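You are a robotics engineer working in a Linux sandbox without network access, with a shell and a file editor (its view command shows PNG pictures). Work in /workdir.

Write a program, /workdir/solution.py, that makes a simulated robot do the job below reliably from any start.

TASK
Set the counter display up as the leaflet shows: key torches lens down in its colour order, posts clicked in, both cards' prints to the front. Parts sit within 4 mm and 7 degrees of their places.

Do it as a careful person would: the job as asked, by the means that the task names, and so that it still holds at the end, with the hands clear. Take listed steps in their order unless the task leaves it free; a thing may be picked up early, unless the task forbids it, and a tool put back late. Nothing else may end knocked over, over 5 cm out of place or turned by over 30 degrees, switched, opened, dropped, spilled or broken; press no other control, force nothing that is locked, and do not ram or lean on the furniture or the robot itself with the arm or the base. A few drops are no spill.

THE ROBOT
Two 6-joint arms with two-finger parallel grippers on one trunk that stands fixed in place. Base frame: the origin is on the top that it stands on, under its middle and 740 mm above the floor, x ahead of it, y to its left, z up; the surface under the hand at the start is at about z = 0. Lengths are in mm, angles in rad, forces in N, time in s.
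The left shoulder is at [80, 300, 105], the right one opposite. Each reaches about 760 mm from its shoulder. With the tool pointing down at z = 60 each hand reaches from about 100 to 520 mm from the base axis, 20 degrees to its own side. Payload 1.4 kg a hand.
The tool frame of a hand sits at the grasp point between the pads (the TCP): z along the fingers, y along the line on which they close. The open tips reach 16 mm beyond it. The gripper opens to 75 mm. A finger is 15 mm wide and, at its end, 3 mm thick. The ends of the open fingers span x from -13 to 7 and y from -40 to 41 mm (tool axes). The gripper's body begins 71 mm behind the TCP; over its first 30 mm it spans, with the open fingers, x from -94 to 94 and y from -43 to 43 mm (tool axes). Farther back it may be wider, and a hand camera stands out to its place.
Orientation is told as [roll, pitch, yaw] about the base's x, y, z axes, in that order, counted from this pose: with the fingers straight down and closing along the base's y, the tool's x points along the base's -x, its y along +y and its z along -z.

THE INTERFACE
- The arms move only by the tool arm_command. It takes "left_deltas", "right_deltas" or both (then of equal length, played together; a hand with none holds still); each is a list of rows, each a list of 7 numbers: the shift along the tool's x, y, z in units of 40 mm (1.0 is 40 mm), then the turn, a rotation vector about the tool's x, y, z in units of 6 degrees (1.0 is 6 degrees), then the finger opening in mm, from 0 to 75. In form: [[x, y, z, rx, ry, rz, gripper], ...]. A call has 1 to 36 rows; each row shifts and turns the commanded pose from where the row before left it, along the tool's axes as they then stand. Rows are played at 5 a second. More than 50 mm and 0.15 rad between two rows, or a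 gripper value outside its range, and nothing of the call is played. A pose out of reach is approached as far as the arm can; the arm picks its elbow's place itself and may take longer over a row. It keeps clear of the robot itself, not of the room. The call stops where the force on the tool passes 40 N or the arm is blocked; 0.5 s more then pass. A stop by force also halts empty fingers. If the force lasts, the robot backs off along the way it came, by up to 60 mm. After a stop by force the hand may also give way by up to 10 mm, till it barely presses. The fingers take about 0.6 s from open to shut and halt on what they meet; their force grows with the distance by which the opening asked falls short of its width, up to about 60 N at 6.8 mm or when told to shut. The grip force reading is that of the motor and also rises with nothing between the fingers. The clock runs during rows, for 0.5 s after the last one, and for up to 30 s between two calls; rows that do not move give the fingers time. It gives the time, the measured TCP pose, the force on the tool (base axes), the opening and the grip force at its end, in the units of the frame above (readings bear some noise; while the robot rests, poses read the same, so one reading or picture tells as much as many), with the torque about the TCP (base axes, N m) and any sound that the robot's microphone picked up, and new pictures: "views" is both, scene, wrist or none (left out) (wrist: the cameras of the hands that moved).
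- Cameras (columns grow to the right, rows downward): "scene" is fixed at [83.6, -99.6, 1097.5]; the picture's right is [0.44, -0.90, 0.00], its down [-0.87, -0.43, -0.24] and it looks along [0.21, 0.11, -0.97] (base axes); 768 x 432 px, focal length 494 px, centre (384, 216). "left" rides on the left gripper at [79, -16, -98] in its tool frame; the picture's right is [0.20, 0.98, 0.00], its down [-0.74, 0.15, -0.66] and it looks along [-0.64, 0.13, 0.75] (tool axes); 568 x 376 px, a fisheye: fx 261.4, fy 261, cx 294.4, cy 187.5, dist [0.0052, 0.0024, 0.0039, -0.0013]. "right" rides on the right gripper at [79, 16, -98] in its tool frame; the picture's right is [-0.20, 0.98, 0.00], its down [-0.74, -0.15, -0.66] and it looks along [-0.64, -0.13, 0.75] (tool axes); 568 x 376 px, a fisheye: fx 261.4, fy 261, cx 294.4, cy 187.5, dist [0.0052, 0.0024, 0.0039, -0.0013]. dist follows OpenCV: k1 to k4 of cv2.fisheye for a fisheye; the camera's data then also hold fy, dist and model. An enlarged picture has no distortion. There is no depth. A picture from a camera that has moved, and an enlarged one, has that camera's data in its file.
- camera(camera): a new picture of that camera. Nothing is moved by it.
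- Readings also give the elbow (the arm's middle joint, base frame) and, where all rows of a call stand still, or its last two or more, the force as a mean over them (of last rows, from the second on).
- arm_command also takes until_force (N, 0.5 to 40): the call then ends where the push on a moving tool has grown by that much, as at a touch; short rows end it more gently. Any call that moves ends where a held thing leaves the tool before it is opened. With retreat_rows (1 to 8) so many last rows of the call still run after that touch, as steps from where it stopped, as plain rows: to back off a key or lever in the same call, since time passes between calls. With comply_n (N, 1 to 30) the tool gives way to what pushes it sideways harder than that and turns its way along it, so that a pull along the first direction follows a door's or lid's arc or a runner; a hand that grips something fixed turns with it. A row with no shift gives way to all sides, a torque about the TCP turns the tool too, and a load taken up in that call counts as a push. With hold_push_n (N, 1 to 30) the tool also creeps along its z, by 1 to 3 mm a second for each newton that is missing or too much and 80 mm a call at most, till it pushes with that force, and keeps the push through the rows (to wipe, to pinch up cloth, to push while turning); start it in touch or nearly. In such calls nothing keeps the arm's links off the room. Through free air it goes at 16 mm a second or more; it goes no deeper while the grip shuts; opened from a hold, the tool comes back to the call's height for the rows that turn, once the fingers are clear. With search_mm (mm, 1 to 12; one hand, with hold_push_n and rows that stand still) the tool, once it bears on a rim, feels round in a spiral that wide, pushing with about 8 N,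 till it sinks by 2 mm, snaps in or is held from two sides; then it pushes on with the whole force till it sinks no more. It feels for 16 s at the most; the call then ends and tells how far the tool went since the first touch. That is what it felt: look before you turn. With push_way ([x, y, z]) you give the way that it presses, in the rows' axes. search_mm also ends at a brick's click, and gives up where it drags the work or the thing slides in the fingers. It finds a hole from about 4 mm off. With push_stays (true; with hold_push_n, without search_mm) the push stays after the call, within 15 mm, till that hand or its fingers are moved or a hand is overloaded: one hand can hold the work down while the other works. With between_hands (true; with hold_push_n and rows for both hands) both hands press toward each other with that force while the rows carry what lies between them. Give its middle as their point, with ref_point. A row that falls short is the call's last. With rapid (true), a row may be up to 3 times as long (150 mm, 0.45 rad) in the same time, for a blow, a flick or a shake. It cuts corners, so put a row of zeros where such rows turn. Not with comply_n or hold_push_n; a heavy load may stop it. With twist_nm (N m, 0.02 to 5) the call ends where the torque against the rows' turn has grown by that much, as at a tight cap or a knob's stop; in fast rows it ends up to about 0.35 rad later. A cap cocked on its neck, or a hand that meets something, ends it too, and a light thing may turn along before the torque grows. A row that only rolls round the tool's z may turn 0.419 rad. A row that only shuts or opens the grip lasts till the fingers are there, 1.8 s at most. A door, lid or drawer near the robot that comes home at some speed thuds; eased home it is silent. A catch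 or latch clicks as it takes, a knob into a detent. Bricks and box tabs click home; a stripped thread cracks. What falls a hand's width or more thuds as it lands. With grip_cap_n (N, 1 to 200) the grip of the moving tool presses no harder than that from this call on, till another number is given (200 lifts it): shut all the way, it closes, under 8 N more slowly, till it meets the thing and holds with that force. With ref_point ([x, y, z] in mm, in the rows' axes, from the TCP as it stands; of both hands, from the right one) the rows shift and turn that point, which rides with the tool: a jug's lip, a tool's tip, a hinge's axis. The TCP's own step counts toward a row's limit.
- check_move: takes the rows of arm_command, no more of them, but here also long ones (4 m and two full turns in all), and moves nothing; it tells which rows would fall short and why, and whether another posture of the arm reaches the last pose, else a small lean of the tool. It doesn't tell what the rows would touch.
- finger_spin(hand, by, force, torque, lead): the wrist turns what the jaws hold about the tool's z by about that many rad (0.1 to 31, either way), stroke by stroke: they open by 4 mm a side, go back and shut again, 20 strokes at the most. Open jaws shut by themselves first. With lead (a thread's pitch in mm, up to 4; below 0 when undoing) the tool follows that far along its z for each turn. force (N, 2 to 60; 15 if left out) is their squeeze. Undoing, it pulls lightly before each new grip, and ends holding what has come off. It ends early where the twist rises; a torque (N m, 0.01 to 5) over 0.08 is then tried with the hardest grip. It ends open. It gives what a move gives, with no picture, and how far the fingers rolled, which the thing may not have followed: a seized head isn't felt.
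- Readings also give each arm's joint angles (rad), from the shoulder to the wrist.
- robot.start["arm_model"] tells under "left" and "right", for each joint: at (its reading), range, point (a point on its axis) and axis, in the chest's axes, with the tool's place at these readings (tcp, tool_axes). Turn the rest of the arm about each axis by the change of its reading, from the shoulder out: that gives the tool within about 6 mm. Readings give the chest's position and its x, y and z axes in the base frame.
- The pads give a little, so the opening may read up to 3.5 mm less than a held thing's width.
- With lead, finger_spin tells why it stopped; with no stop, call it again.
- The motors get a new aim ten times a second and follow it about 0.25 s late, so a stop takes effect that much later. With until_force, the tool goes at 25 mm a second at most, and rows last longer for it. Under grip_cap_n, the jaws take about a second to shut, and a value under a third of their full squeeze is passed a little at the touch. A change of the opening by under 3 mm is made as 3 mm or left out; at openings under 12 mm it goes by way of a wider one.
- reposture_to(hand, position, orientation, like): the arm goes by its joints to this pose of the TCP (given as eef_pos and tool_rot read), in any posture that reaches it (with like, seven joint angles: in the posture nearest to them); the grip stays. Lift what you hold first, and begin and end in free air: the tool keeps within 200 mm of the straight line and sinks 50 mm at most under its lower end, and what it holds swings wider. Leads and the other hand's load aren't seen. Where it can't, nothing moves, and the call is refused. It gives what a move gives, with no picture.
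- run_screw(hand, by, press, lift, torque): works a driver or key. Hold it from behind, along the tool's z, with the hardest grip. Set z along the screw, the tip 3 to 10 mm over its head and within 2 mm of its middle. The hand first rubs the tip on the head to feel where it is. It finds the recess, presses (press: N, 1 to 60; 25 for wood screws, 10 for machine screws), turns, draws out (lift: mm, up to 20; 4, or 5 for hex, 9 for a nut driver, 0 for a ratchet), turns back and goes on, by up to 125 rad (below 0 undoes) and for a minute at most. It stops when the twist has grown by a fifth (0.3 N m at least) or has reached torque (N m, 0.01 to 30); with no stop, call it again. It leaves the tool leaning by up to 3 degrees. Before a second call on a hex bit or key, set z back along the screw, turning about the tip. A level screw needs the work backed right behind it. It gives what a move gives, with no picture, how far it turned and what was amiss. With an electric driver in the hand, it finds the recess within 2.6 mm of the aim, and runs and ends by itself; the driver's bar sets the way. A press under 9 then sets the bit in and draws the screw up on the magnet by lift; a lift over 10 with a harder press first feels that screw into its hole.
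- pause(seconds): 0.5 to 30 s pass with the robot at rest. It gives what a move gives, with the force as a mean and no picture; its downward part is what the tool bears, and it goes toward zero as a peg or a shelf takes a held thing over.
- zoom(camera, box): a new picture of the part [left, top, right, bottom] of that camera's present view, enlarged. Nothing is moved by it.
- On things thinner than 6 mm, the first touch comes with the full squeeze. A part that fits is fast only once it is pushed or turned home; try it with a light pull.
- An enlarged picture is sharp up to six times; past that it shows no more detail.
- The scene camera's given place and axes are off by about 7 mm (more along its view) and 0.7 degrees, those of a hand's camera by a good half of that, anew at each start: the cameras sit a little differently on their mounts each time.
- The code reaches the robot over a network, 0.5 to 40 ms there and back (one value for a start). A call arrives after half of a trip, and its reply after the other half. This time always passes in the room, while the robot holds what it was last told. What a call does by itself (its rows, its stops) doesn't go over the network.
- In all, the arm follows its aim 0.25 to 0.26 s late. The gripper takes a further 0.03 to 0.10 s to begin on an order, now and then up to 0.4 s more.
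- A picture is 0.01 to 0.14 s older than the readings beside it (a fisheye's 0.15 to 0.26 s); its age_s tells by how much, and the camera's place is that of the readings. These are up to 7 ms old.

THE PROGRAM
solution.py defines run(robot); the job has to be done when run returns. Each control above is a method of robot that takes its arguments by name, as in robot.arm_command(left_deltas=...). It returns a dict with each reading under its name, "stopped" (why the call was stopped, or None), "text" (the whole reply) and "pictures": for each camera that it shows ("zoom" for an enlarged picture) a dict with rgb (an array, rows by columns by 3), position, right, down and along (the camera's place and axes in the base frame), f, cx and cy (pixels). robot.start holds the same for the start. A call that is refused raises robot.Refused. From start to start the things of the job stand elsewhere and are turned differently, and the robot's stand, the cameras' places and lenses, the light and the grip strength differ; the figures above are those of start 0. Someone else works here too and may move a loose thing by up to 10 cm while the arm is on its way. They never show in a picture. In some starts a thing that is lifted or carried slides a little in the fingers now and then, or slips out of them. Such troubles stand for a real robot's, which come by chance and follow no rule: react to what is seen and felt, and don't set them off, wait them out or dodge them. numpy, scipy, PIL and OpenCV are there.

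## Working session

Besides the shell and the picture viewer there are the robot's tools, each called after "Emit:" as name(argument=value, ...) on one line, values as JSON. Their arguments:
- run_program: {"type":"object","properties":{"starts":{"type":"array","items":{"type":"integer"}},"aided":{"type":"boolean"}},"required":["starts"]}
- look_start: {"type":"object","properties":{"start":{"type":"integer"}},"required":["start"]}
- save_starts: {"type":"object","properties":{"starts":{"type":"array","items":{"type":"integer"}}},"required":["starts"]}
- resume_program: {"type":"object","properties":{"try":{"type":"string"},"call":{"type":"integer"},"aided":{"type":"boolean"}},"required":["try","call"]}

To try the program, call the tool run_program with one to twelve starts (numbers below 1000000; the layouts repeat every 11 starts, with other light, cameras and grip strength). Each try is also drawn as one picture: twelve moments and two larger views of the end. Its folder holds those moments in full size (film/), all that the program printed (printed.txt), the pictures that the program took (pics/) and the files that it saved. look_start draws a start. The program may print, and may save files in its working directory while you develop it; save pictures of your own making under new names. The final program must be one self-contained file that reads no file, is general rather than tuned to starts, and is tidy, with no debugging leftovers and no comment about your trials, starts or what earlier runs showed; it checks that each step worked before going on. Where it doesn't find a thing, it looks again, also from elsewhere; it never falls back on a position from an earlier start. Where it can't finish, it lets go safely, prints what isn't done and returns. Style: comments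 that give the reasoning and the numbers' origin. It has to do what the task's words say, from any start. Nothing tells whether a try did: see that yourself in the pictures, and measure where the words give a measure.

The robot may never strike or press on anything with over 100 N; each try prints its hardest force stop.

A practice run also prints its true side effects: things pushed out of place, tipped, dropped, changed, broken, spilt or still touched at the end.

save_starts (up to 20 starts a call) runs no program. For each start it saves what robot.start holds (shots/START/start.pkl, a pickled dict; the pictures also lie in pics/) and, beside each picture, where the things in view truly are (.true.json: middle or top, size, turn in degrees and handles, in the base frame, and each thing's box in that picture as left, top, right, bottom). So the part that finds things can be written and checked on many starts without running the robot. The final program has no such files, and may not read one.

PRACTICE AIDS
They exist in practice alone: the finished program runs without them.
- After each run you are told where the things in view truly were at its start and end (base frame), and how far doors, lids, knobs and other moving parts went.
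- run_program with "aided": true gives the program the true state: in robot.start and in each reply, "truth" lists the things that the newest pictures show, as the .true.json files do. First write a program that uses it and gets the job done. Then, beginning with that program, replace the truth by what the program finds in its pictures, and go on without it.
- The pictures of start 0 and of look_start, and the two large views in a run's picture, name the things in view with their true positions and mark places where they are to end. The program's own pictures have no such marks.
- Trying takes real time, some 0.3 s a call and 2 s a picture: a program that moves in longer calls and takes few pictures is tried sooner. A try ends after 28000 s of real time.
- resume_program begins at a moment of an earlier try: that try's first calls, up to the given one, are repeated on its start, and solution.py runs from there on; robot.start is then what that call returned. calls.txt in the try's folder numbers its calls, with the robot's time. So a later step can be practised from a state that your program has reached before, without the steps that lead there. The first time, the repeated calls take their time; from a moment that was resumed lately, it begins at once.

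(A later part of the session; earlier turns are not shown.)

```bash
cd /workdir && ls && head -30 src/a_geom.py && wc -l src/*.py && df -h . | tail -1 && ls runs | head -50
```

```text
dev
log.txt
old
pics
runs
shots
solution.py
src
src_w6
src_w7
start0
tmp
import itertools
import time

import cv2
import numpy as np
from scipy import ndimage
from scipy.linalg import block_diag
from scipy.sparse.csgraph import dijkstra
from scipy.spatial import ConvexHull
from scipy.spatial.transform import Rotation

# ----------------------------------------------------------------------------
# Poses (4 x 4 matrices; mm and rad) and solids
# ----------------------------------------------------------------------------
DEG = np.pi / 180
X, Y, Z = np.eye(3)
inv = np.linalg.inv
norm = np.linalg.norm


class Trouble(Exception):
    """A step did not work out; the message tells what was seen or felt."""


class NoWay(Trouble):
    """No free and reachable motion was found; nothing has moved."""


def shift(x=0.0, y=0.0, z=0.0):
    T = np.eye(4)
   182 src/a_geom.py
   101 src/b_belief.py
   195 src/c_arm.py
   248 src/d_parts.py
   303 src/e_fit.py
   172 src/f_find.py
   246 src/g_hand.py
   269 src/h_cell.py
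   172 src/i_plan.py
   336 src/j_skill.py
   191 src/k_job.py
  2415 total
/dev/vda        252G  8.4G   73G  11% /
002_start1
003_start3
004_start0
005_start0
006_start0
007_start0
008_start0
009_start0
009_start2
010_start1
010_start10
010_start3
010_start9
011_start0
012_start0
012_start9
013_start0
014_start0
015_start0
016_start0
017_start0
018_start0
019_start0
020_start0
021_start0
022_start1
022_start2
022_start4
023_start1
023_start2
023_start4
024_start0
024_start1
024_start10
024_start2
024_start3
024_start4
024_start5
024_start6
024_start7
024_start8
024_start9
```

```bash
cd /workdir && sed -i '1s/^import itertools/import contextlib\nimport itertools/' src/a_geom.py && python3 dev/mk.py && python3 -c "import runpy;runpy.run_path('solution.py')" && cat src/j_skill.py
```

```text
# ----------------------------------------------------------------------------
# Taking, handing over and setting in
# ----------------------------------------------------------------------------
class Worker(Cell):
    def confirm(self, hand, thing):
        """Looks whether a thing, and what it stands on, is still where the plan has it."""
        loose, before = thing.stack[0], thing.pose
        if self.in_sight(hand, loose) > 0.15:
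            group = [member for member in self.group(loose) if not member.shape.smooth or member is loose]
            view = self.close_view(hand, group, 20)
            if not self.follow(view, group):
                if loose.parent is None:
                    self.lose(loose)
                raise Trouble(f"the {loose.name} is not where it was")
        distance, angle = apart(before, thing.pose)
        if distance > 15 or angle > 12 * DEG:
            raise Trouble(f"the {loose.name} has moved")

    def look_over(self, things):
        """Looks from ever new places till each thing is made out in its seat, three times at the most.
        One that was twice in sight and never made out counts as lost."""
        looks, made_out, used, back = dict.fromkeys(things, 0), set(), [], things[0].stack[0].pose[:3, 1]

        def favour(along):
            # The rows and the cards show best from the front or the back.
            return (0.5 + np.abs(along @ back)) * np.min([np.ones(len(along))] + [norm(along - way, axis=1) for way in used], 0)

        for _ in range(8):
            pending = [thing for thing in looks if looks[thing] < 3]
            if not pending:
                break
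            points = np.array([apply(thing.pose, thing.shape.box[-1] * Z) for thing in pending])
            hand = self.move_to_see([hand for hand in self.hands.values() if hand.held is None], points, np.ones(len(points)), (170, 380), favour)
            used.append(hand.camera.pose[:3, 2])
            self.confirm(hand, pending[0].stack[0])
            for thing in pending:
                # A card that is seen edge on tells nothing.
                sides = np.ptp(thing.shape.box, axis=0)
                breadth = np.abs(unit(hand.camera.pose[:3, 3] - thing.centre) @ thing.pose[:3, :3]) @ (sides.min() / sides)
                if self.in_sight(hand, thing) > 0.35 and breadth > 0.25:
                    looks[thing] += 1
                    if self.follow(self.close_view(hand, [thing]), [thing]):
                        made_out.add(thing)
                        looks[thing] += 3 * all(np.less(thing.seat.miss(thing), (3, 5 * DEG)))
        missing = [thing for thing in things if looks[thing] > 1 and thing not in made_out]
        for thing in missing:
            self.lose(thing)
        if missing:
            raise Trouble("not seen in its seat: " + ", ".join(thing.name for thing in missing))

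    def look_in_hand(self, hand):
        return self.follow(self.close_view(hand, [hand.held]), [hand.held])

    def grip(self, hand, thing, grasp):
        """Comes to a grasp in stages, with a look at each, and shuts the fingers on the thing."""
        tool, width, opening, _ = grasp
        q, obstacles = hand.posture(thing.pose @ tool)[None], Obstacles(self.fixed_blocks() + self.thing_blocks([thing]))
        opening = max((opening, released(width)), key=lambda opening: min(hand.clearance(q, obstacles, opening, True)[0], 3))
        way = hand.way_out(thing.pose @ tool, opening)
        hand.travel(hand.posture(moved(thing.pose @ tool, way)), opening)
        self.confirm(hand, thing)
        hand.settle(moved(thing.pose @ tool, 0.5 * way), 1.5)
        view = self.close_view(hand, [thing])
        if not self.follow(view, thing.stack):
            self.confirm(hand, thing)
        if len(thing.stack) > 1:
            self.follow(view, [thing])
        hand.settle(thing.pose @ tool, 0.8, tries=4)
        slip = to_vector(inv(hand.pose) @ thing.pose @ tool)
        hand.jaws(0, thing.kind.squeeze)
        # The pads give, so the opening reads up to 3.5 mm under the width.
        if not max(width - 5, 0.6) < hand.opening < width + 2.5:
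            missed = hand.opening
            hand.jaws(opening)
            hand.glide(moved(hand.pose, way))
            raise Trouble(f"the fingers shut to {missed:.0f} mm on the {thing.name}, not to {width:.0f} mm")
        self.origins.setdefault(thing, thing.pose)
        # The pads have centred the thing and turned it flat against them.
        thing.put(hand.pose @ from_vector(slip * (1, 0, 1, 0, 1, 0)) @ inv(tool), SLID / 3, SLID, hand, hand.pose)
        hand.held, hand.held_width, hand.failures = thing, hand.opening, 0

    def take(self, hand, thing, grasp):
        rise = thing.seat.depth + 15 if thing.seat else 30
        self.grip(hand, thing, grasp)
        hand.glide(moved(hand.pose, rise * Z), pace=8)
        self.look_in_hand(hand)

    def let_go(self, hand):
        """Opens and draws back. The command is first set to where the hand is, so that it does not spring."""
        opening = released(hand.held_width + 1)
        hand.held = None
        hand.glide(hand.pose, free=False)
        hand.jaws(opening)
        hand.back_out()

    def hand_over(self, giver, pose, grasp):
        thing = giver.held
        giver.travel(giver.posture(pose @ inv(thing.local)))
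        self.look_in_hand(giver)
        giver.settle(pose @ inv(thing.local), 2)
        taker = self.other(giver)
        self.grip(taker, thing, grasp)
        self.let_go(giver)
        self.look_in_hand(taker)

    def second_eye(self, hand, points, final):
        """Brings the other hand's camera to look across the way of this one's, which judges depth poorly.
        Failing that, the scene camera (None) may have a free view."""
        ray = unit(points.mean(0) - hand.camera.pose[:3, 3])
        for distances in ((170, 340), (340, 560)):
            try:
                return [self.move_to_see([self.other(hand)], points, np.ones(len(points)), distances,
                                         lambda along: norm(np.cross(along, ray), axis=1) - 0.3, hand.blocks(final))]
            except NoWay:
                continue
        return [None] if self.in_sight(None, hand.held) > 0.5 else []

    def sight(self, eyes, thing, seat, points):
        """Pictures that show a thing and its seat together. Tells whether the thing was made out in one."""
        seen = False
        for eye in eyes:
            view = self.view(eye, np.vstack([points, apply(thing.pose, thing.shape.box)]))
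            self.follow(view, seat.parent.stack + list(seat.guides))
            seen |= self.follow(view, [thing])
        return seen

    def lower(self, hand, seat, twin, eyes, points, offset):
        """Lines the held thing up over the seat's mouth and lowers it. Tells whether it went all the way down."""
        thing = hand.held

        def tool(height, aside=np.zeros(3)):
            return moved(seat.pose @ shift(*offset, height) @ twin @ inv(thing.local), aside)

        def down():
            return (inv(seat.pose) @ thing.pose)[2, 3] < seat.catch + 1.3

        for gap, near in ((6, 1.2), (3, 0.6)):
            hand.settle(tool(seat.depth + gap), near, thing.local[:3, 3])
            if not self.sight(eyes, thing, seat, points):
                raise Trouble(f"the {thing.name} can't be made out in the hand")
        hand.settle(tool(seat.depth + 2), 0.5, thing.local[:3, 3])
        for height in np.arange(seat.depth - 6, 0, -15):
            hand.glide(tool(height), pace=5, free=False)
            if (inv(seat.pose) @ thing.pose)[2, 3] > height + 5:
                return False
        # The soft arm presses with some 0.4 N for each mm of overshoot; a small circle helps the chamfers.
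        for over, radius in ((2, 0), (5, 0), (5, 1.5)):
            for angle in range(0, 361 if radius else 1, 90):
                hand.glide(tool(-over, radius * level(angle)), pace=5, free=False)
                if down():
                    return True
        return False

    def set_in(self, hand, seat, twin):
        thing = hand.held
        hovers = hand.posture(moved(seat.pose @ twin @ inv(thing.local), np.outer(seat.depth + np.array([40, 30, 20, 12]), Z)))
        hand.travel(hovers[np.minimum(leeway(hovers), 0.08).argmax()])
        self.confirm(hand, seat.parent)
        self.look_in_hand(hand)
        (x, y, _), top = thing.shape.box[-1], seat.depth
        points = apply(seat.pose, box((-x - 12, x + 12), (-y - 12, y + 12), (top - 5, top + 15)))
        hand.settle(seat.pose @ shift(z=top + 10) @ twin @ inv(thing.local), 2, thing.local[:3, 3])
        mouth = apply(seat.pose, box((-x, 0, x), (-y, 0, y), (top + 2, top + 15)))
        eyes = self.second_eye(hand, mouth, hand.posture(seat.pose @ twin @ inv(thing.local))) + [hand]
        self.snapped = False
        hand.failures += 1  # till it lets go
        # The chamfers catch 2 mm; if the pictures mislead by more, it is tried beside the place that they show.
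        for offset in [(0, 0), (0, 0)] + [(2.5, 0), (0, 2.5), (-2.5, 0), (0, -2.5)] * (hand.failures > 1):
            went_in = False
            try:
                went_in = self.lower(hand, seat, twin, eyes, points, offset)
            finally:
                if not (went_in or hand.emptied()):
                    hand.glide(moved(hand.pose, (top + 8 - (inv(seat.pose) @ thing.pose)[2, 3]) * Z), pace=6, free=False)
            if went_in:
                break
        else:
            raise Trouble(f"the {thing.name} does not go into its seat")
        self.release_in(hand, seat)
        if not self.sight(eyes, thing, seat, points):
            self.look_over([thing])

    def release_in(self, hand, seat):
        """Presses the held thing home if the seat has a catch, and leaves it there."""
        thing = hand.held
        if seat.catch:
            self.press_home(hand, seat)
        slack = CAUGHT if seat.catch else SPUN if thing.shape.smooth else LIFTED
        spun = yaw_of(inv(seat.pose) @ thing.pose) * thing.shape.smooth
        thing.put(seat.pose @ shift(z=seat.catch * (not seat.clicked)) @ turn(z=spun), slack / 2, slack, seat.parent)
        thing.seat = seat
        self.let_go(hand)

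    def press_home(self, hand, seat):
        """Presses ever harder till the catch is heard. Friction takes a fifth, so the last try is just under 40 N."""
        q, point = hand.q.copy(), hand.held.centre
        hand.jaws(0, 60)
        with contextlib.suppress(Trouble):
            for force in np.unique(np.minimum((16, 24, 32, 40, 46), hand.strength(q, point))):
                if not self.snapped:
                    hand.press(q, point, force)
        seat.clicked = self.snapped
        with contextlib.suppress(Trouble):
            hand.press(q, point, 2)

    def press_anew(self, thing, whim):
        """Takes a part that has not clicked in by the grasp in which a hand presses hardest."""
        plan, seat = Plan(self, thing, whim), thing.seat
        costs = {hand: plan.picking(hand) + 3 * plan.weakness(hand, [thing.pose])[0] for hand in self.hands.values()}
        hand = min(costs, key=lambda hand: costs[hand].min())
        if np.isinf(costs[hand].min()):
            raise NoWay(f"no grasp reaches the {thing.name}")
        self.snapped = False
        self.grip(hand, thing, plan.grasps[costs[hand].argmin()])
        self.release_in(hand, seat)

    def lay_down(self, hand, pose):
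        thing = hand.held
        hand.travel(hand.posture(moved(pose @ inv(thing.local), 35 * Z)))
        self.look_in_hand(hand)
        hand.settle(moved(pose @ inv(thing.local), 6 * Z), 1.5)
        self.put_down(hand, pose)

    def put_down(self, hand, pose):
        thing = hand.held
        hand.glide(moved(pose @ inv(thing.local), -2.5 * Z), pace=4, free=False)
        thing.put(on_table(*thing.pose[:2, 3], yaw_of(thing.pose @ inv(pose))) @ shift(*-pose[:2, 3]) @ pose, NUDGED, NUDGED)
        self.let_go(hand)
        self.confirm(hand, thing)

    def recover(self, trouble):
        """After a trouble: a hand that has lost its load forgets it, and the thing is sought round that place."""
        print(f"{trouble}; trying again")
        for hand in self.hands.values():
            hand.doubt(self.belief.P, 0.0 if isinstance(trouble, NoWay) else 0.5)
            if hand.held is not None and hand.emptied():
                thing, hand.held = hand.held, None
                self.lose(thing)

    def put_all_down(self):
        """Lays whatever a hand holds on the nearest free place."""
        for hand in self.hands.values():
            thing = hand.held
            if thing is None:
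                continue
            rest = max(thing.kind.rests, key=lambda rest: rest[2, :3] @ thing.pose[2, :3])
            x, y, yaw = self.random.normal(size=(3, 800)) * self.random.uniform(0, 1, 800) * [[150], [200], [1]]
            poses = on_table(thing.pose[0, 3] + x, thing.pose[1, 3] + y, yaw_of(thing.pose @ inv(rest)) + yaw) @ rest
            plan = Plan(self, thing)
            costs = plan.leaving(hand, poses)[:, -1] + shortfall(room(thing.kind, poses, plan.blocks), 3, 30) + np.hypot(x, y) / 50 + np.abs(yaw)
            if not np.isfinite(costs.min()):
                raise NoWay(f"no place to lay the {thing.name} down")
            self.lay_down(hand, poses[costs.argmin()])

    def bring(self, thing, seat):
        """Takes one planned step after another, till the thing is seen to sit in its seat."""
        troubles = 0
        for step_count in range(30):
            try:
                self.search([part.stack[0] for part in (thing, seat.parent)])
                # What has clicked in, or carries other parts, or is shut in by them, is not taken out again.
                bound = seat.clicked or any(len(self.group(part)) > 1 for part in (thing, *seat.guides))
                if seat.holds(thing, 3, 5) or (thing.seat is seat and bound):
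                    return
                if thing.seat is seat and seat.catch:
                    self.press_anew(thing, 0.7 * step_count)
                    continue
                hand, step, *details = Plan(self, thing, 0.7 * troubles).next_step(seat)
                if step == "take":
                    self.take(hand, thing, *details)
                else:
                    {"set in": self.set_in, "hand over": self.hand_over, "lay down": self.lay_down}[step](hand, *details)
            except Trouble as trouble:
                troubles += 1
                self.recover(trouble)
                if troubles > 10:
                    break
        raise Trouble(f"the {thing.name} could not be brought to its place")

    def level_way(self, hand, thing, tool, goal):
        """The height and poses by which a tray goes to a goal: it slides if it can, else it goes low over the parts."""
        obstacles = Obstacles(self.fixed_blocks() + self.thing_blocks([thing]), -np.inf)
        line = hand.frames_at(np.linspace(*hand.posture(np.array([thing.pose, goal]) @ tool), 25))[6] @ inv(tool)
        line = on_table(line[:, 0, 3], line[:, 1, 3], yaw_of(line))
        outward = np.sin(np.linspace(0, np.pi, 25))[:, None] * unit((line[:, :3, 3] - hand.local[:3, 3]) * (1, 1, 0))
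        # The rack is held far from its centre of mass, so it can only slide. The way may bow round what is in it.
        for bow, height in itertools.product((0, -50, 50, -100), (0, 48, 72) if thing.kind is BASE else (0,)):
            way = moved(line, bow * outward)
            q = hand.posture(moved(way @ tool, height * Z))
            if leeway(q).min() > 0.02 and hand.clearance(q, obstacles, 30, load=apply(inv(tool), thing.kind.points)).min() > 8 + height / 6:
                return height, way
        return None

    def best_move(self, thing, poses, costs):
        """The cheapest move to one of these poses: (cost, hand, grasp, goal, level way or None)."""
        plan, options = Plan(self, thing), []
        poses, costs = poses[np.isfinite(costs)], costs[np.isfinite(costs)]
        for hand in self.hands.values():
            picking = plan.picking(hand)
            plan.costs[hand][np.isinf(picking)] = np.inf
            total = picking + plan.leaving(hand, poses) + costs[:, None]
            for k in np.argsort(total.min(1))[:min(40, np.isfinite(total).any(1).sum())]:
                if options and total[k].min() > min(option[0] for option in options):
                    break
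                grasp = plan.grasps[total[k].argmin()]
                if thing.kind not in (BASE, RACK):
                    options.append((total[k].min(), hand, grasp, poses[k], None))
                elif way := self.level_way(hand, thing, grasp[0], poses[k]):
                    options.append((total[k].min() + way[0] / 50, hand, grasp, poses[k], way))
        return min(options, key=lambda option: option[0], default=(np.inf, None, None, None, None))

    def move(self, thing, hand, grasp, goal, level_way):
        if hand is None:
            raise NoWay(f"no way to move the {thing.name}")
        if level_way is None:
            self.take(hand, thing, grasp)
            self.lay_down(hand, goal)
            return
        height, way = level_way
        self.other(hand).park()
        self.grip(hand, thing, grasp)
        if height:
            hand.settle(moved(way[0] @ inv(thing.local), height * Z), 3, tries=3)
            self.look_in_hand(hand)
        hand.trace(hand.posture(moved(way @ inv(thing.local), (height + 1) * Z)))
        hand.settle(moved(goal @ inv(thing.local), (height > 0) * 10 * Z), 4, tries=2)
        hand.droop[:] = 0
        self.put_down(hand, goal)

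    def clear_away(self, thing, wanted):
        """Lays a part elsewhere, turned much as it is, since the blocks in wanted need its place."""
        x, y, yaw = self.random.uniform((130, self.side_wall + 150, -0.6), (480, self.far_left - 100, 0.6), (1200, 3)).T
        poses = on_table(x, y, yaw) @ shift(*-thing.centre[:2]) @ thing.pose
        costs = shortfall(room(thing.kind, poses, self.fixed_blocks() + self.thing_blocks([thing])), 20, 55)
        costs += shortfall(room(thing.kind, poses, wanted), 60, 110) + np.hypot(x - thing.centre[0], y - thing.centre[1]) / 150
        self.move(thing, *self.best_move(thing, poses, costs)[1:])
```

```bash
cd /workdir && cat src/k_job.py src/i_plan.py
```

```text
# ----------------------------------------------------------------------------
# The job
# ----------------------------------------------------------------------------
class Job(Worker):
    def __init__(self, robot):
        super().__init__(robot)
        self.leaflet, self.rack, self.base = self.add(LEAFLET), self.add(RACK), self.add(BASE)
        self.tall_step, self.low_step = self.add(TALL_STEP), self.add(LOW_STEP)
        self.torches = [self.add(kind) for kind in 2 * list(TORCHES.values())]
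        self.caps = [self.add(CAP), self.add(CAP)]
        self.posts, self.header, self.price = [self.add(POST), self.add(POST)], self.add(HEADER), self.add(PRICE)
        for thing, x, y, depth in ((self.posts[0], -100, 0, 20), (self.posts[1], 100, 0, 20), (self.header, 0, 52, 14), (self.price, 0, 0, 10)):
            thing.put(shift(x, y, RACK_TOP), spread(0.3, 0.05, 0.3, 0.2), spread(0.7, 0.3, 1.5, 0.5), self.rack)
            thing.seat = Seat(self.rack, thing.home, depth)
        self.order, self.places = None, []

    def survey(self):
        for hand in self.hands.values():
            hand.rise()
            self.calibrate(hand)
            hand.park()
        loose = [thing for thing in self.things if thing.parent is None]
        self.search(loose)
        # Other work begins some way to the left of the job's things.
        self.far_left = max(self.leaflet.centre[1] + 420, max(thing.centre[1] for thing in loose) + 130)
        # An arm's errors come apart only in views from several postures.
        for hand in 2 * [self.left, self.right]:
            points = np.array([thing.centre for thing in loose])
            self.move_to_see([hand], points, self.random.uniform(0.2, 1, len(loose)), (220, 380))
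            self.take_bearings(hand, 3)

    def read_leaflet(self):
        points = apply(self.leaflet.pose, LEAFLET_DISCS)
        readings, hand, inward = [], None, (self.leaflet.pose @ LEAFLET_LEAN)[:3, 1]
        for _ in range(6):
            order = colour_order(self.close_view(hand, [Fixture(LEAFLET.sketch, self.leaflet.pose)]), self.leaflet)
            if order and order in readings:
                self.order = order
                self.places = self.seats()
                return
            readings.append(order)
            hand = self.move_to_see(self.hands.values(), points, np.ones(8), (200, 450), lambda along: along @ inward)
            self.wide_view(hand)
        raise Trouble("the leaflet's colours could not be read twice alike")

    def place_base(self):
        """An arm reaches all seats well with the base 320 mm off and turned 65 degrees from facing it: the fingers
        have to lean along the header card to get high enough, and the wrist leans outward much better than aside."""
        foot = min((hand.local[:3, 3] for hand in self.hands.values()), key=lambda foot: norm(foot - self.rack.centre))
        inward, random, n = -np.sign(foot[1]), self.random, 1500
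        reach, bearing = random.normal(325, 50, n), inward * random.uniform(-20, 75, n) * DEG
        places = on_table(foot[0] + reach * np.cos(bearing), foot[1] + reach * np.sin(bearing),
                          bearing + (random.choice((-1, 1), n) * random.normal(65, 16, n) - 90) * DEG)
        small = [self.low_step, self.tall_step] + self.torches + self.caps
        for attempt in range(12):
            try:
                self.put_all_down()
                self.search([self.base] + small)
                poses = np.array([self.base.pose, *places])
                out = poses[:, :3, 3] - foot
                facing = np.arccos((unit(out) * poses[:, :3, 1]).sum(1).clip(-1, 1)) / DEG
                costs = ((norm(out, axis=1) - 320) / 40) ** 2 + ((facing - 65) / 12) ** 2
                costs += ((inward * np.arctan2(out[:, 1], out[:, 0]) / DEG - 20) / 25) ** 2
                # The hand leans toward the same end of the header card at the rack as at the base.
                costs += 8 * np.maximum(0, -(unit(out) * poses[:, :3, 0]).sum(1) * (unit(self.rack.pose[:3, 3] - foot) @ self.rack.pose[:3, 0]))
                # The hand needs room round the display. A part nearer than 40 mm is cleared away, at a price.
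                costs += shortfall(room(BASE, poses, self.thing_blocks([self.base] + small)), 25, 130)
                costs += shortfall(room(BASE, poses, self.fixed_blocks()), 15, 50)
                gaps = np.array([room(BASE, poses, thing.blocks()) for thing in small])
                costs += np.minimum(shortfall(gaps, 40, 75), 4).sum(0)
                cost, *move = self.best_move(self.base, places, costs[1:])
                stay = not cost < costs[0] - 1.5 - 0.5 * attempt
                goal = self.base.pose if stay else move[2]
                in_the_way = [thing for thing in small if room(BASE, goal[None], thing.blocks())[0] < 40]
                if in_the_way:
                    self.clear_away(random.choice(in_the_way), placed(goal, BASE.blocks))
                elif stay:
                    return
                else:
                    self.move(self.base, *move)
            except Trouble as trouble:
                self.recover(trouble)

    def seats(self):
        """The seats in the leaflet's order, each with the parts that fit it."""
        # The low step goes first: beside the tall one there would be no room for a finger.
        seats = [(Seat(self.base, shift(0, y, BASE_TOP), 4.8), [step]) for step, y in ((self.low_step, -29.1), (self.tall_step, 20.9))]
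        for (step, x), colour in zip(itertools.product((self.tall_step, self.low_step), CUPS), self.order):
            seats.append((Seat(step, shift(x, 0, step.shape.box[-1, 2] - CUP_DEPTH), CUP_DEPTH),
                          [torch for torch in self.torches if torch.kind is TORCHES[colour]]))
        sockets = [Seat(self.base, shift(x, 59.05, BASE_TOP), 20, catch=2) for x in (-100, 100)]
        seats += [(socket, [post]) for socket, post in zip(sockets, self.posts)]
        seats.append((Seat(self.base, shift(0, 59.05, BASE_TOP + GROOVE_FOOT), POST_LENGTH - GROOVE_FOOT, self.posts), [self.header]))
        seats += [(Seat(post, shift(z=POST_LENGTH - CAP_DEPTH), CAP_DEPTH), self.caps) for post in self.posts]
        return seats + [(Seat(self.base, shift(0, -63.2, BASE_TOP), 9.7), [self.price])]

    def fill(self, seat, parts):
        free = [part for part in parts if part.seat is seat] or [part for part in parts if part.seat is None or part.parent is self.rack]
        part = min(free, key=lambda part: norm(part.centre - seat.pose[:3, 3]) - 1000 * isinstance(part.parent, Hand))
        if part in (self.header, self.price) and part.parent is self.rack:
            self.draw_rack_near()
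        self.bring(part, seat)

    def draw_rack_near(self):
        """A card is taken with the fingers in its plane, which shortens the reach; if need be the rack is drawn nearer."""
        seats = {parts[0]: seat for seat, parts in self.places if parts[0] in (self.header, self.price)}
        for _ in range(4):
            try:
                self.put_all_down()
                self.search([self.rack])
                x, y, yaw = self.random.normal((-50, 0, 0), (50, 50, 0.35), (800, 3)).T
                places = shift(*self.rack.pose[:2, 3]) @ on_table(x, y, yaw) @ turn(z=yaw_of(self.rack.pose))
                costs = np.zeros(len(places) + 1)
                for other in [other for other in seats if other.parent is self.rack]:
                    plan = Plan(self, other, without=[self.rack])
                    plan.aim_for(seats[other])
                    poses = np.array([self.rack.pose, *places]) @ other.local
                    costs += np.min([(plan.taking(hand, poses) + plan.finish[hand]).min(1) for hand in self.hands.values()], 0)
                if costs[0] < min(costs.min() + 5, 14):
                    break
                gaps = room(RACK, places, self.fixed_blocks() + self.thing_blocks([self.rack]))
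                costs = costs[1:] + shortfall(gaps, 12, 50) + np.hypot(x, y) / 50 + np.abs(yaw) * 3
                self.move(self.rack, *self.best_move(self.rack, places, costs)[1:])
            except Trouble as trouble:
                self.recover(trouble)

    def return_rack(self):
        if self.rack not in self.origins:
            return
        home = self.origins[self.rack]
        for _ in range(4):
            try:
                self.put_all_down()
                self.search([self.rack])
                distance, angle = apart(self.rack.pose, home)
                if distance < 25 and angle < 12 * DEG:
                    return
                x, y, yaw = self.random.normal(0, (8, 8, 0.05), (100, 3)).T
                self.move(self.rack, *self.best_move(self.rack, home @ on_table(x, y, yaw), np.hypot(x, y) / 5)[1:])
            except Trouble as trouble:
                self.recover(trouble)
        raise Trouble("the rack is not back in its place")

    def undone(self, places, distance=4, angle=7):
        return [parts[0].name for seat, parts in places if not any(seat.holds(part, distance, angle) for part in parts)]

    def complete(self, places):
        """Fills the seats in their order, then looks them all over, since a finger may have brushed an earlier part."""
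        for _ in range(4):
            for seat, parts in places:
                self.fill(seat, parts)
            try:
                self.look_over([part for seat, parts in places for part in parts if part.seat is seat])
                if not self.undone(places, 3, 5):
                    return
            except Trouble as trouble:
                self.recover(trouble)

    def work(self):
        self.survey()
        self.read_leaflet()
        self.place_base()
        # The torches are looked over while the posts and the header card don't yet bar the way to them.
        self.complete(self.places[:10])
        try:
            for seat, parts in self.places[10:]:
                self.fill(seat, parts)
        finally:
            self.return_rack()
        self.complete(self.places)

    def withdraw(self):
        """Leaves both hands empty and clear of the work."""
        for step in (self.put_all_down, self.left.park, self.right.park):
            for _ in range(3):
                try:
                    step()
                    break
                except Trouble as trouble:
                    self.recover(trouble)


def run(robot):
    job = Job(robot)
    try:
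        job.work()
    except Trouble as trouble:
        print(f"Stopped: {trouble}.")
    job.withdraw()
    undone = job.undone(job.places) if job.places else ["all parts"]
    print("Not in place: " + ", ".join(undone) if undone else "The display is set up.")
# ----------------------------------------------------------------------------
# Choosing hands and grasps
# ----------------------------------------------------------------------------
class Seat:
    """Where a part belongs: its pose on a parent, how deep it goes in there, other parts that guide it, and
    how high above its place a catch holds it till it is pressed."""

    def __init__(self, parent, local, depth, guides=(), catch=0.0):
        self.parent, self.local, self.depth, self.guides, self.catch = parent, local, depth, guides, catch
        self.clicked = False

    @property
    def pose(self):
        return self.parent.pose @ self.local

    def miss(self, thing):
        """How far a thing's middle and its turn are off."""
        middle = shift(*thing.shape.centre)
        return min((apart(self.pose @ twin @ middle, thing.pose @ middle) for twin in thing.kind.twins), key=lambda m: m[1])

    def holds(self, thing, distance, angle):
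        fast = self.clicked or not self.catch
        return thing.seat is self and thing.known and fast and all(np.less(self.miss(thing), (distance, angle * DEG)))


def shortfall(value, least, ample):
    """A cost that is 0 from ample on, grows to 4 at least, and bars what lies under that."""
    return np.where(value > least, 4 * (np.maximum(ample - value, 0) / (ample - least)) ** 2, np.inf)


def room(kind, poses, blocks):
    """The gap between a thing at these poses and some blocks, up to 150 mm."""
    return Obstacles(blocks, -np.inf).clearance(apply(poses, kind.points), 0, 150)


class Plan:
    """The next step that brings a thing toward its seat.

    Working back from the seat, it keeps for each hand and grasp the cost of finishing and the step that begins
    it: setting the thing in, handing it over, or laying it on the table to take it anew. A torch lies on the
    flats by which it has to be set in, and many parts lie out of the reach of the hand that sets them."""

    def __init__(self, cell, thing, whim=0.0, without=()):
        self.cell, self.thing, self.whim = cell, thing, whim
        self.holder = thing.parent if isinstance(thing.parent, Hand) else None
        self.grasps = thing.kind.grasps + ([] if self.holder is None else [self.holder.grasp()])
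        self.tools, self.widths, self.openings, costs = map(np.array, zip(*self.grasps))
        self.blocks = cell.fixed_blocks() + cell.thing_blocks([thing, *without])
        self.obstacles = Obstacles(self.blocks)
        own = Obstacles(placed(inv(thing.pose), [b for member in cell.group(thing) for b in member.blocks()]), -np.inf)
        self.costs = {}
        for hand in cell.hands.values():
            gaps = np.minimum(hand.hand_clearance(self.tools, own, self.openings, True),
                              hand.hand_clearance(self.tools, own, self.widths + 8, True))
            self.costs[hand] = np.where(gaps > 1, costs + whim * cell.random.random(len(costs)), np.inf)
            if self.holder:
                self.costs[hand][-1] = 0 if hand is self.holder else np.inf

    def access(self, hand, poses, lift, openings):
        """What it costs to have the thing at each pose in each grasp, and lifted from there (poses x grasps)."""
        tools = np.asarray(poses)[:, None] @ self.tools
        able = np.isfinite(self.costs[hand]) & (apply(tools, (-44, 0, -100))[..., 2] > 50)
        q = hand.posture(np.array([tools[able], moved(tools[able], lift * Z)]))
        costs, openings = shortfall(leeway(q).min(0), 0.03, 0.25), np.broadcast_to(openings, able.shape)[able]
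        reached = np.flatnonzero(np.isfinite(costs))
        for k in np.array_split(reached, range(1000, len(reached), 1000)) if len(reached) else ():
            costs[k] += shortfall(np.minimum(hand.clearance(q[0, k], self.obstacles, openings[k], True),
                                             hand.clearance(q[1, k], self.obstacles, openings[k]) + 1), 0.8, 6)
        result = np.full(able.shape, np.inf)
        result[able] = costs
        return result + self.whim * self.cell.random.random((len(result), 1))

    def taking(self, hand, poses, lift=30):
        return self.access(hand, poses, lift, self.openings) + self.costs[hand]

    def leaving(self, hand, poses, lift=30):
        return self.access(hand, poses, lift, released(self.widths))

    def picking(self, hand):
        """What each grasp costs where the thing is now. Where room is short, the fingers open less."""
        poses, lift = [self.thing.pose], self.thing.seat.depth + 15 if self.thing.seat else 30
        return np.minimum(self.taking(hand, poses, lift), self.leaving(hand, poses, lift) + self.costs[hand] + 3)[0]

    def weakness(self, hand, poses):
        """A cost for the grasps in which the hand can't press hard on the thing at these poses."""
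        q = np.nan_to_num(hand.posture(np.asarray(poses)[:, None] @ self.tools))
        return (46 - hand.strength(q, poses[0][:3, 3])) / 6

    def offer(self, hand, costs, step):
        """Keeps the best of some ways to finish (ways x grasps) where they beat the ones known."""
        for grasp in np.flatnonzero(costs.min(0) < self.finish[hand]):
            way = costs[:, grasp].argmin()
            self.finish[hand][grasp], self.steps[hand][grasp] = costs[way, grasp], step(way)

    def handovers(self, giver, taker, wanted):
        """Tries poses in the air between the arms, for the taker's best grasps and the giver's wanted ones."""
        random, worth = self.cell.random, self.finish[taker] + self.costs[taker]
        if not (wanted.any() and np.isfinite(worth).any()):
            return
        tools = moved(np.tile(np.eye(4), (2500, 1, 1)), random.uniform((150, -110, 90), (340, 110, 210), (2500, 3)))
        tools[:, :3, :3] = Rotation.from_quat(random.normal(size=(2500, 4))).as_matrix()
        back = shift(*40 * FINGER_BACK)
        costs = shortfall(leeway(taker.posture(np.array([tools, tools @ back]))).min(0), 0.05, 0.3)
        tools, costs = tools[np.isfinite(costs)], costs[np.isfinite(costs)]
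        for second in [k for k in np.argsort(worth)[:8] if np.isfinite(worth[k])]:
            hand = Obstacles(placed(self.tools[second], taker.hand_blocks(self.openings[second])), -np.inf)
            pair = shortfall(giver.hand_clearance(self.tools, hand, released(self.widths), True), 3, 12)
            firsts, poses = np.flatnonzero(np.isfinite(pair) & wanted), tools @ inv(self.tools[second])
            held = poses[:, None] @ self.tools[firsts]
            q = giver.posture(np.array([held, held @ back]))
            total = np.full((len(poses), len(self.tools)), np.inf)
            total[:, firsts] = shortfall(leeway(q).min(0), 0.05, 0.3) + costs[:, None] + pair[firsts] + worth[second] + 4
            # The rest of the arms is checked only for the best few poses of each grasp.
            checked = np.full(total.shape, np.inf)
            for k, first in enumerate(firsts):
                best = [way for way in np.argsort(total[:, first])[:6] if total[way, first] < self.finish[giver][first]]
                if best:
                    gaps = np.minimum(giver.clearance(q[0, best, k], self.obstacles, 75),
                                      taker.clearance(taker.posture(tools[best]), self.obstacles, 75))
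                    checked[best, first] = total[best, first] + shortfall(gaps, 15, 35)
            self.offer(giver, checked, lambda way: ("hand over", poses[way], self.grasps[second]))

    def set_downs(self):
        """Tries free places on the table, in each rest in which the thing is no more than twice as high as wide."""
        kind, random, finish = self.thing.kind, self.cell.random, {hand: costs.copy() for hand, costs in self.finish.items()}
        for rest, oddness in zip(kind.rests, kind.oddness):
            size = np.ptp(apply(rest, kind.shape.box), axis=0)
            if size[2] > 2 * size[:2].min():
                continue
            x, y, yaw = random.uniform((150, -450, 0), (470, 450, 2 * np.pi), (900, 3)).T
            poses = on_table(x, y, yaw) @ shift(*-apply(rest, kind.shape.centre)[:2]) @ rest
            costs = shortfall(room(kind, poses, self.blocks), 20, 55) + 10 * oddness + 6
            best = np.argsort(costs)[:min(200, np.isfinite(costs).sum())]
            if len(best):
                poses, costs = poses[best], costs[best]
                costs += np.min([(self.taking(hand, poses) + finish[hand]).min(1) for hand in finish], 0)
                for hand in finish:
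                    self.offer(hand, self.leaving(hand, poses) + costs[:, None], lambda way: ("lay down", poses[way]))

    def aim_for(self, seat):
        """Begins with the grasps in which a hand can set the thing in directly."""
        twins, flats = self.thing.kind.twins, self.thing.kind.flats
        unsteady = np.zeros(len(self.tools)) if flats is None else 30.0 * (np.abs(self.tools[:, :3, 1] @ flats) < 0.9)
        if self.holder:
            unsteady[-1] += 6 * self.holder.failures
        self.finish, self.steps = {hand: np.full(len(self.tools), np.inf) for hand in self.costs}, {hand: {} for hand in self.costs}
        for hand in self.costs:
            poses = [seat.pose @ twin for twin in twins]
            costs = self.leaving(hand, poses, seat.depth + 12) + unsteady + (self.weakness(hand, poses) if seat.catch else 0)
            self.offer(hand, costs, lambda way: ("set in", seat, twins[way]))

    def next_step(self, seat):
        """The hand, and what it is to do: (hand, "take", grasp) or the step that begins the cheapest finish."""
        thing, hands = self.thing, list(self.costs)
        if self.holder:
            begin = {hand: np.r_[np.full(len(self.tools) - 1, np.inf), self.costs[hand][-1]] for hand in hands}
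        else:
            begin = {hand: self.picking(hand) for hand in hands}
        self.aim_for(seat)
        # Each round lets the thing change hands or grasps once more; that is worth it only while the way is dear.
        for limit in (7, 16, 26, np.inf):
            hand = min(hands, key=lambda hand: (begin[hand] + self.finish[hand]).min())
            grasp = (begin[hand] + self.finish[hand]).argmin()
            self.cost = begin[hand][grasp] + self.finish[hand][grasp]
            if self.cost < limit:
                return (hand, *(self.steps[hand][grasp] if self.holder else ("take", self.grasps[grasp])))
            if limit < 20:
                for giver, taker in (hands, hands[::-1]):
                    self.handovers(giver, taker, np.isfinite(begin[giver] if limit < 10 else self.costs[giver]))
            if 10 < limit < np.inf:
                self.set_downs()
        raise NoWay(f"no grasp brings the {thing.name} to its place")
```

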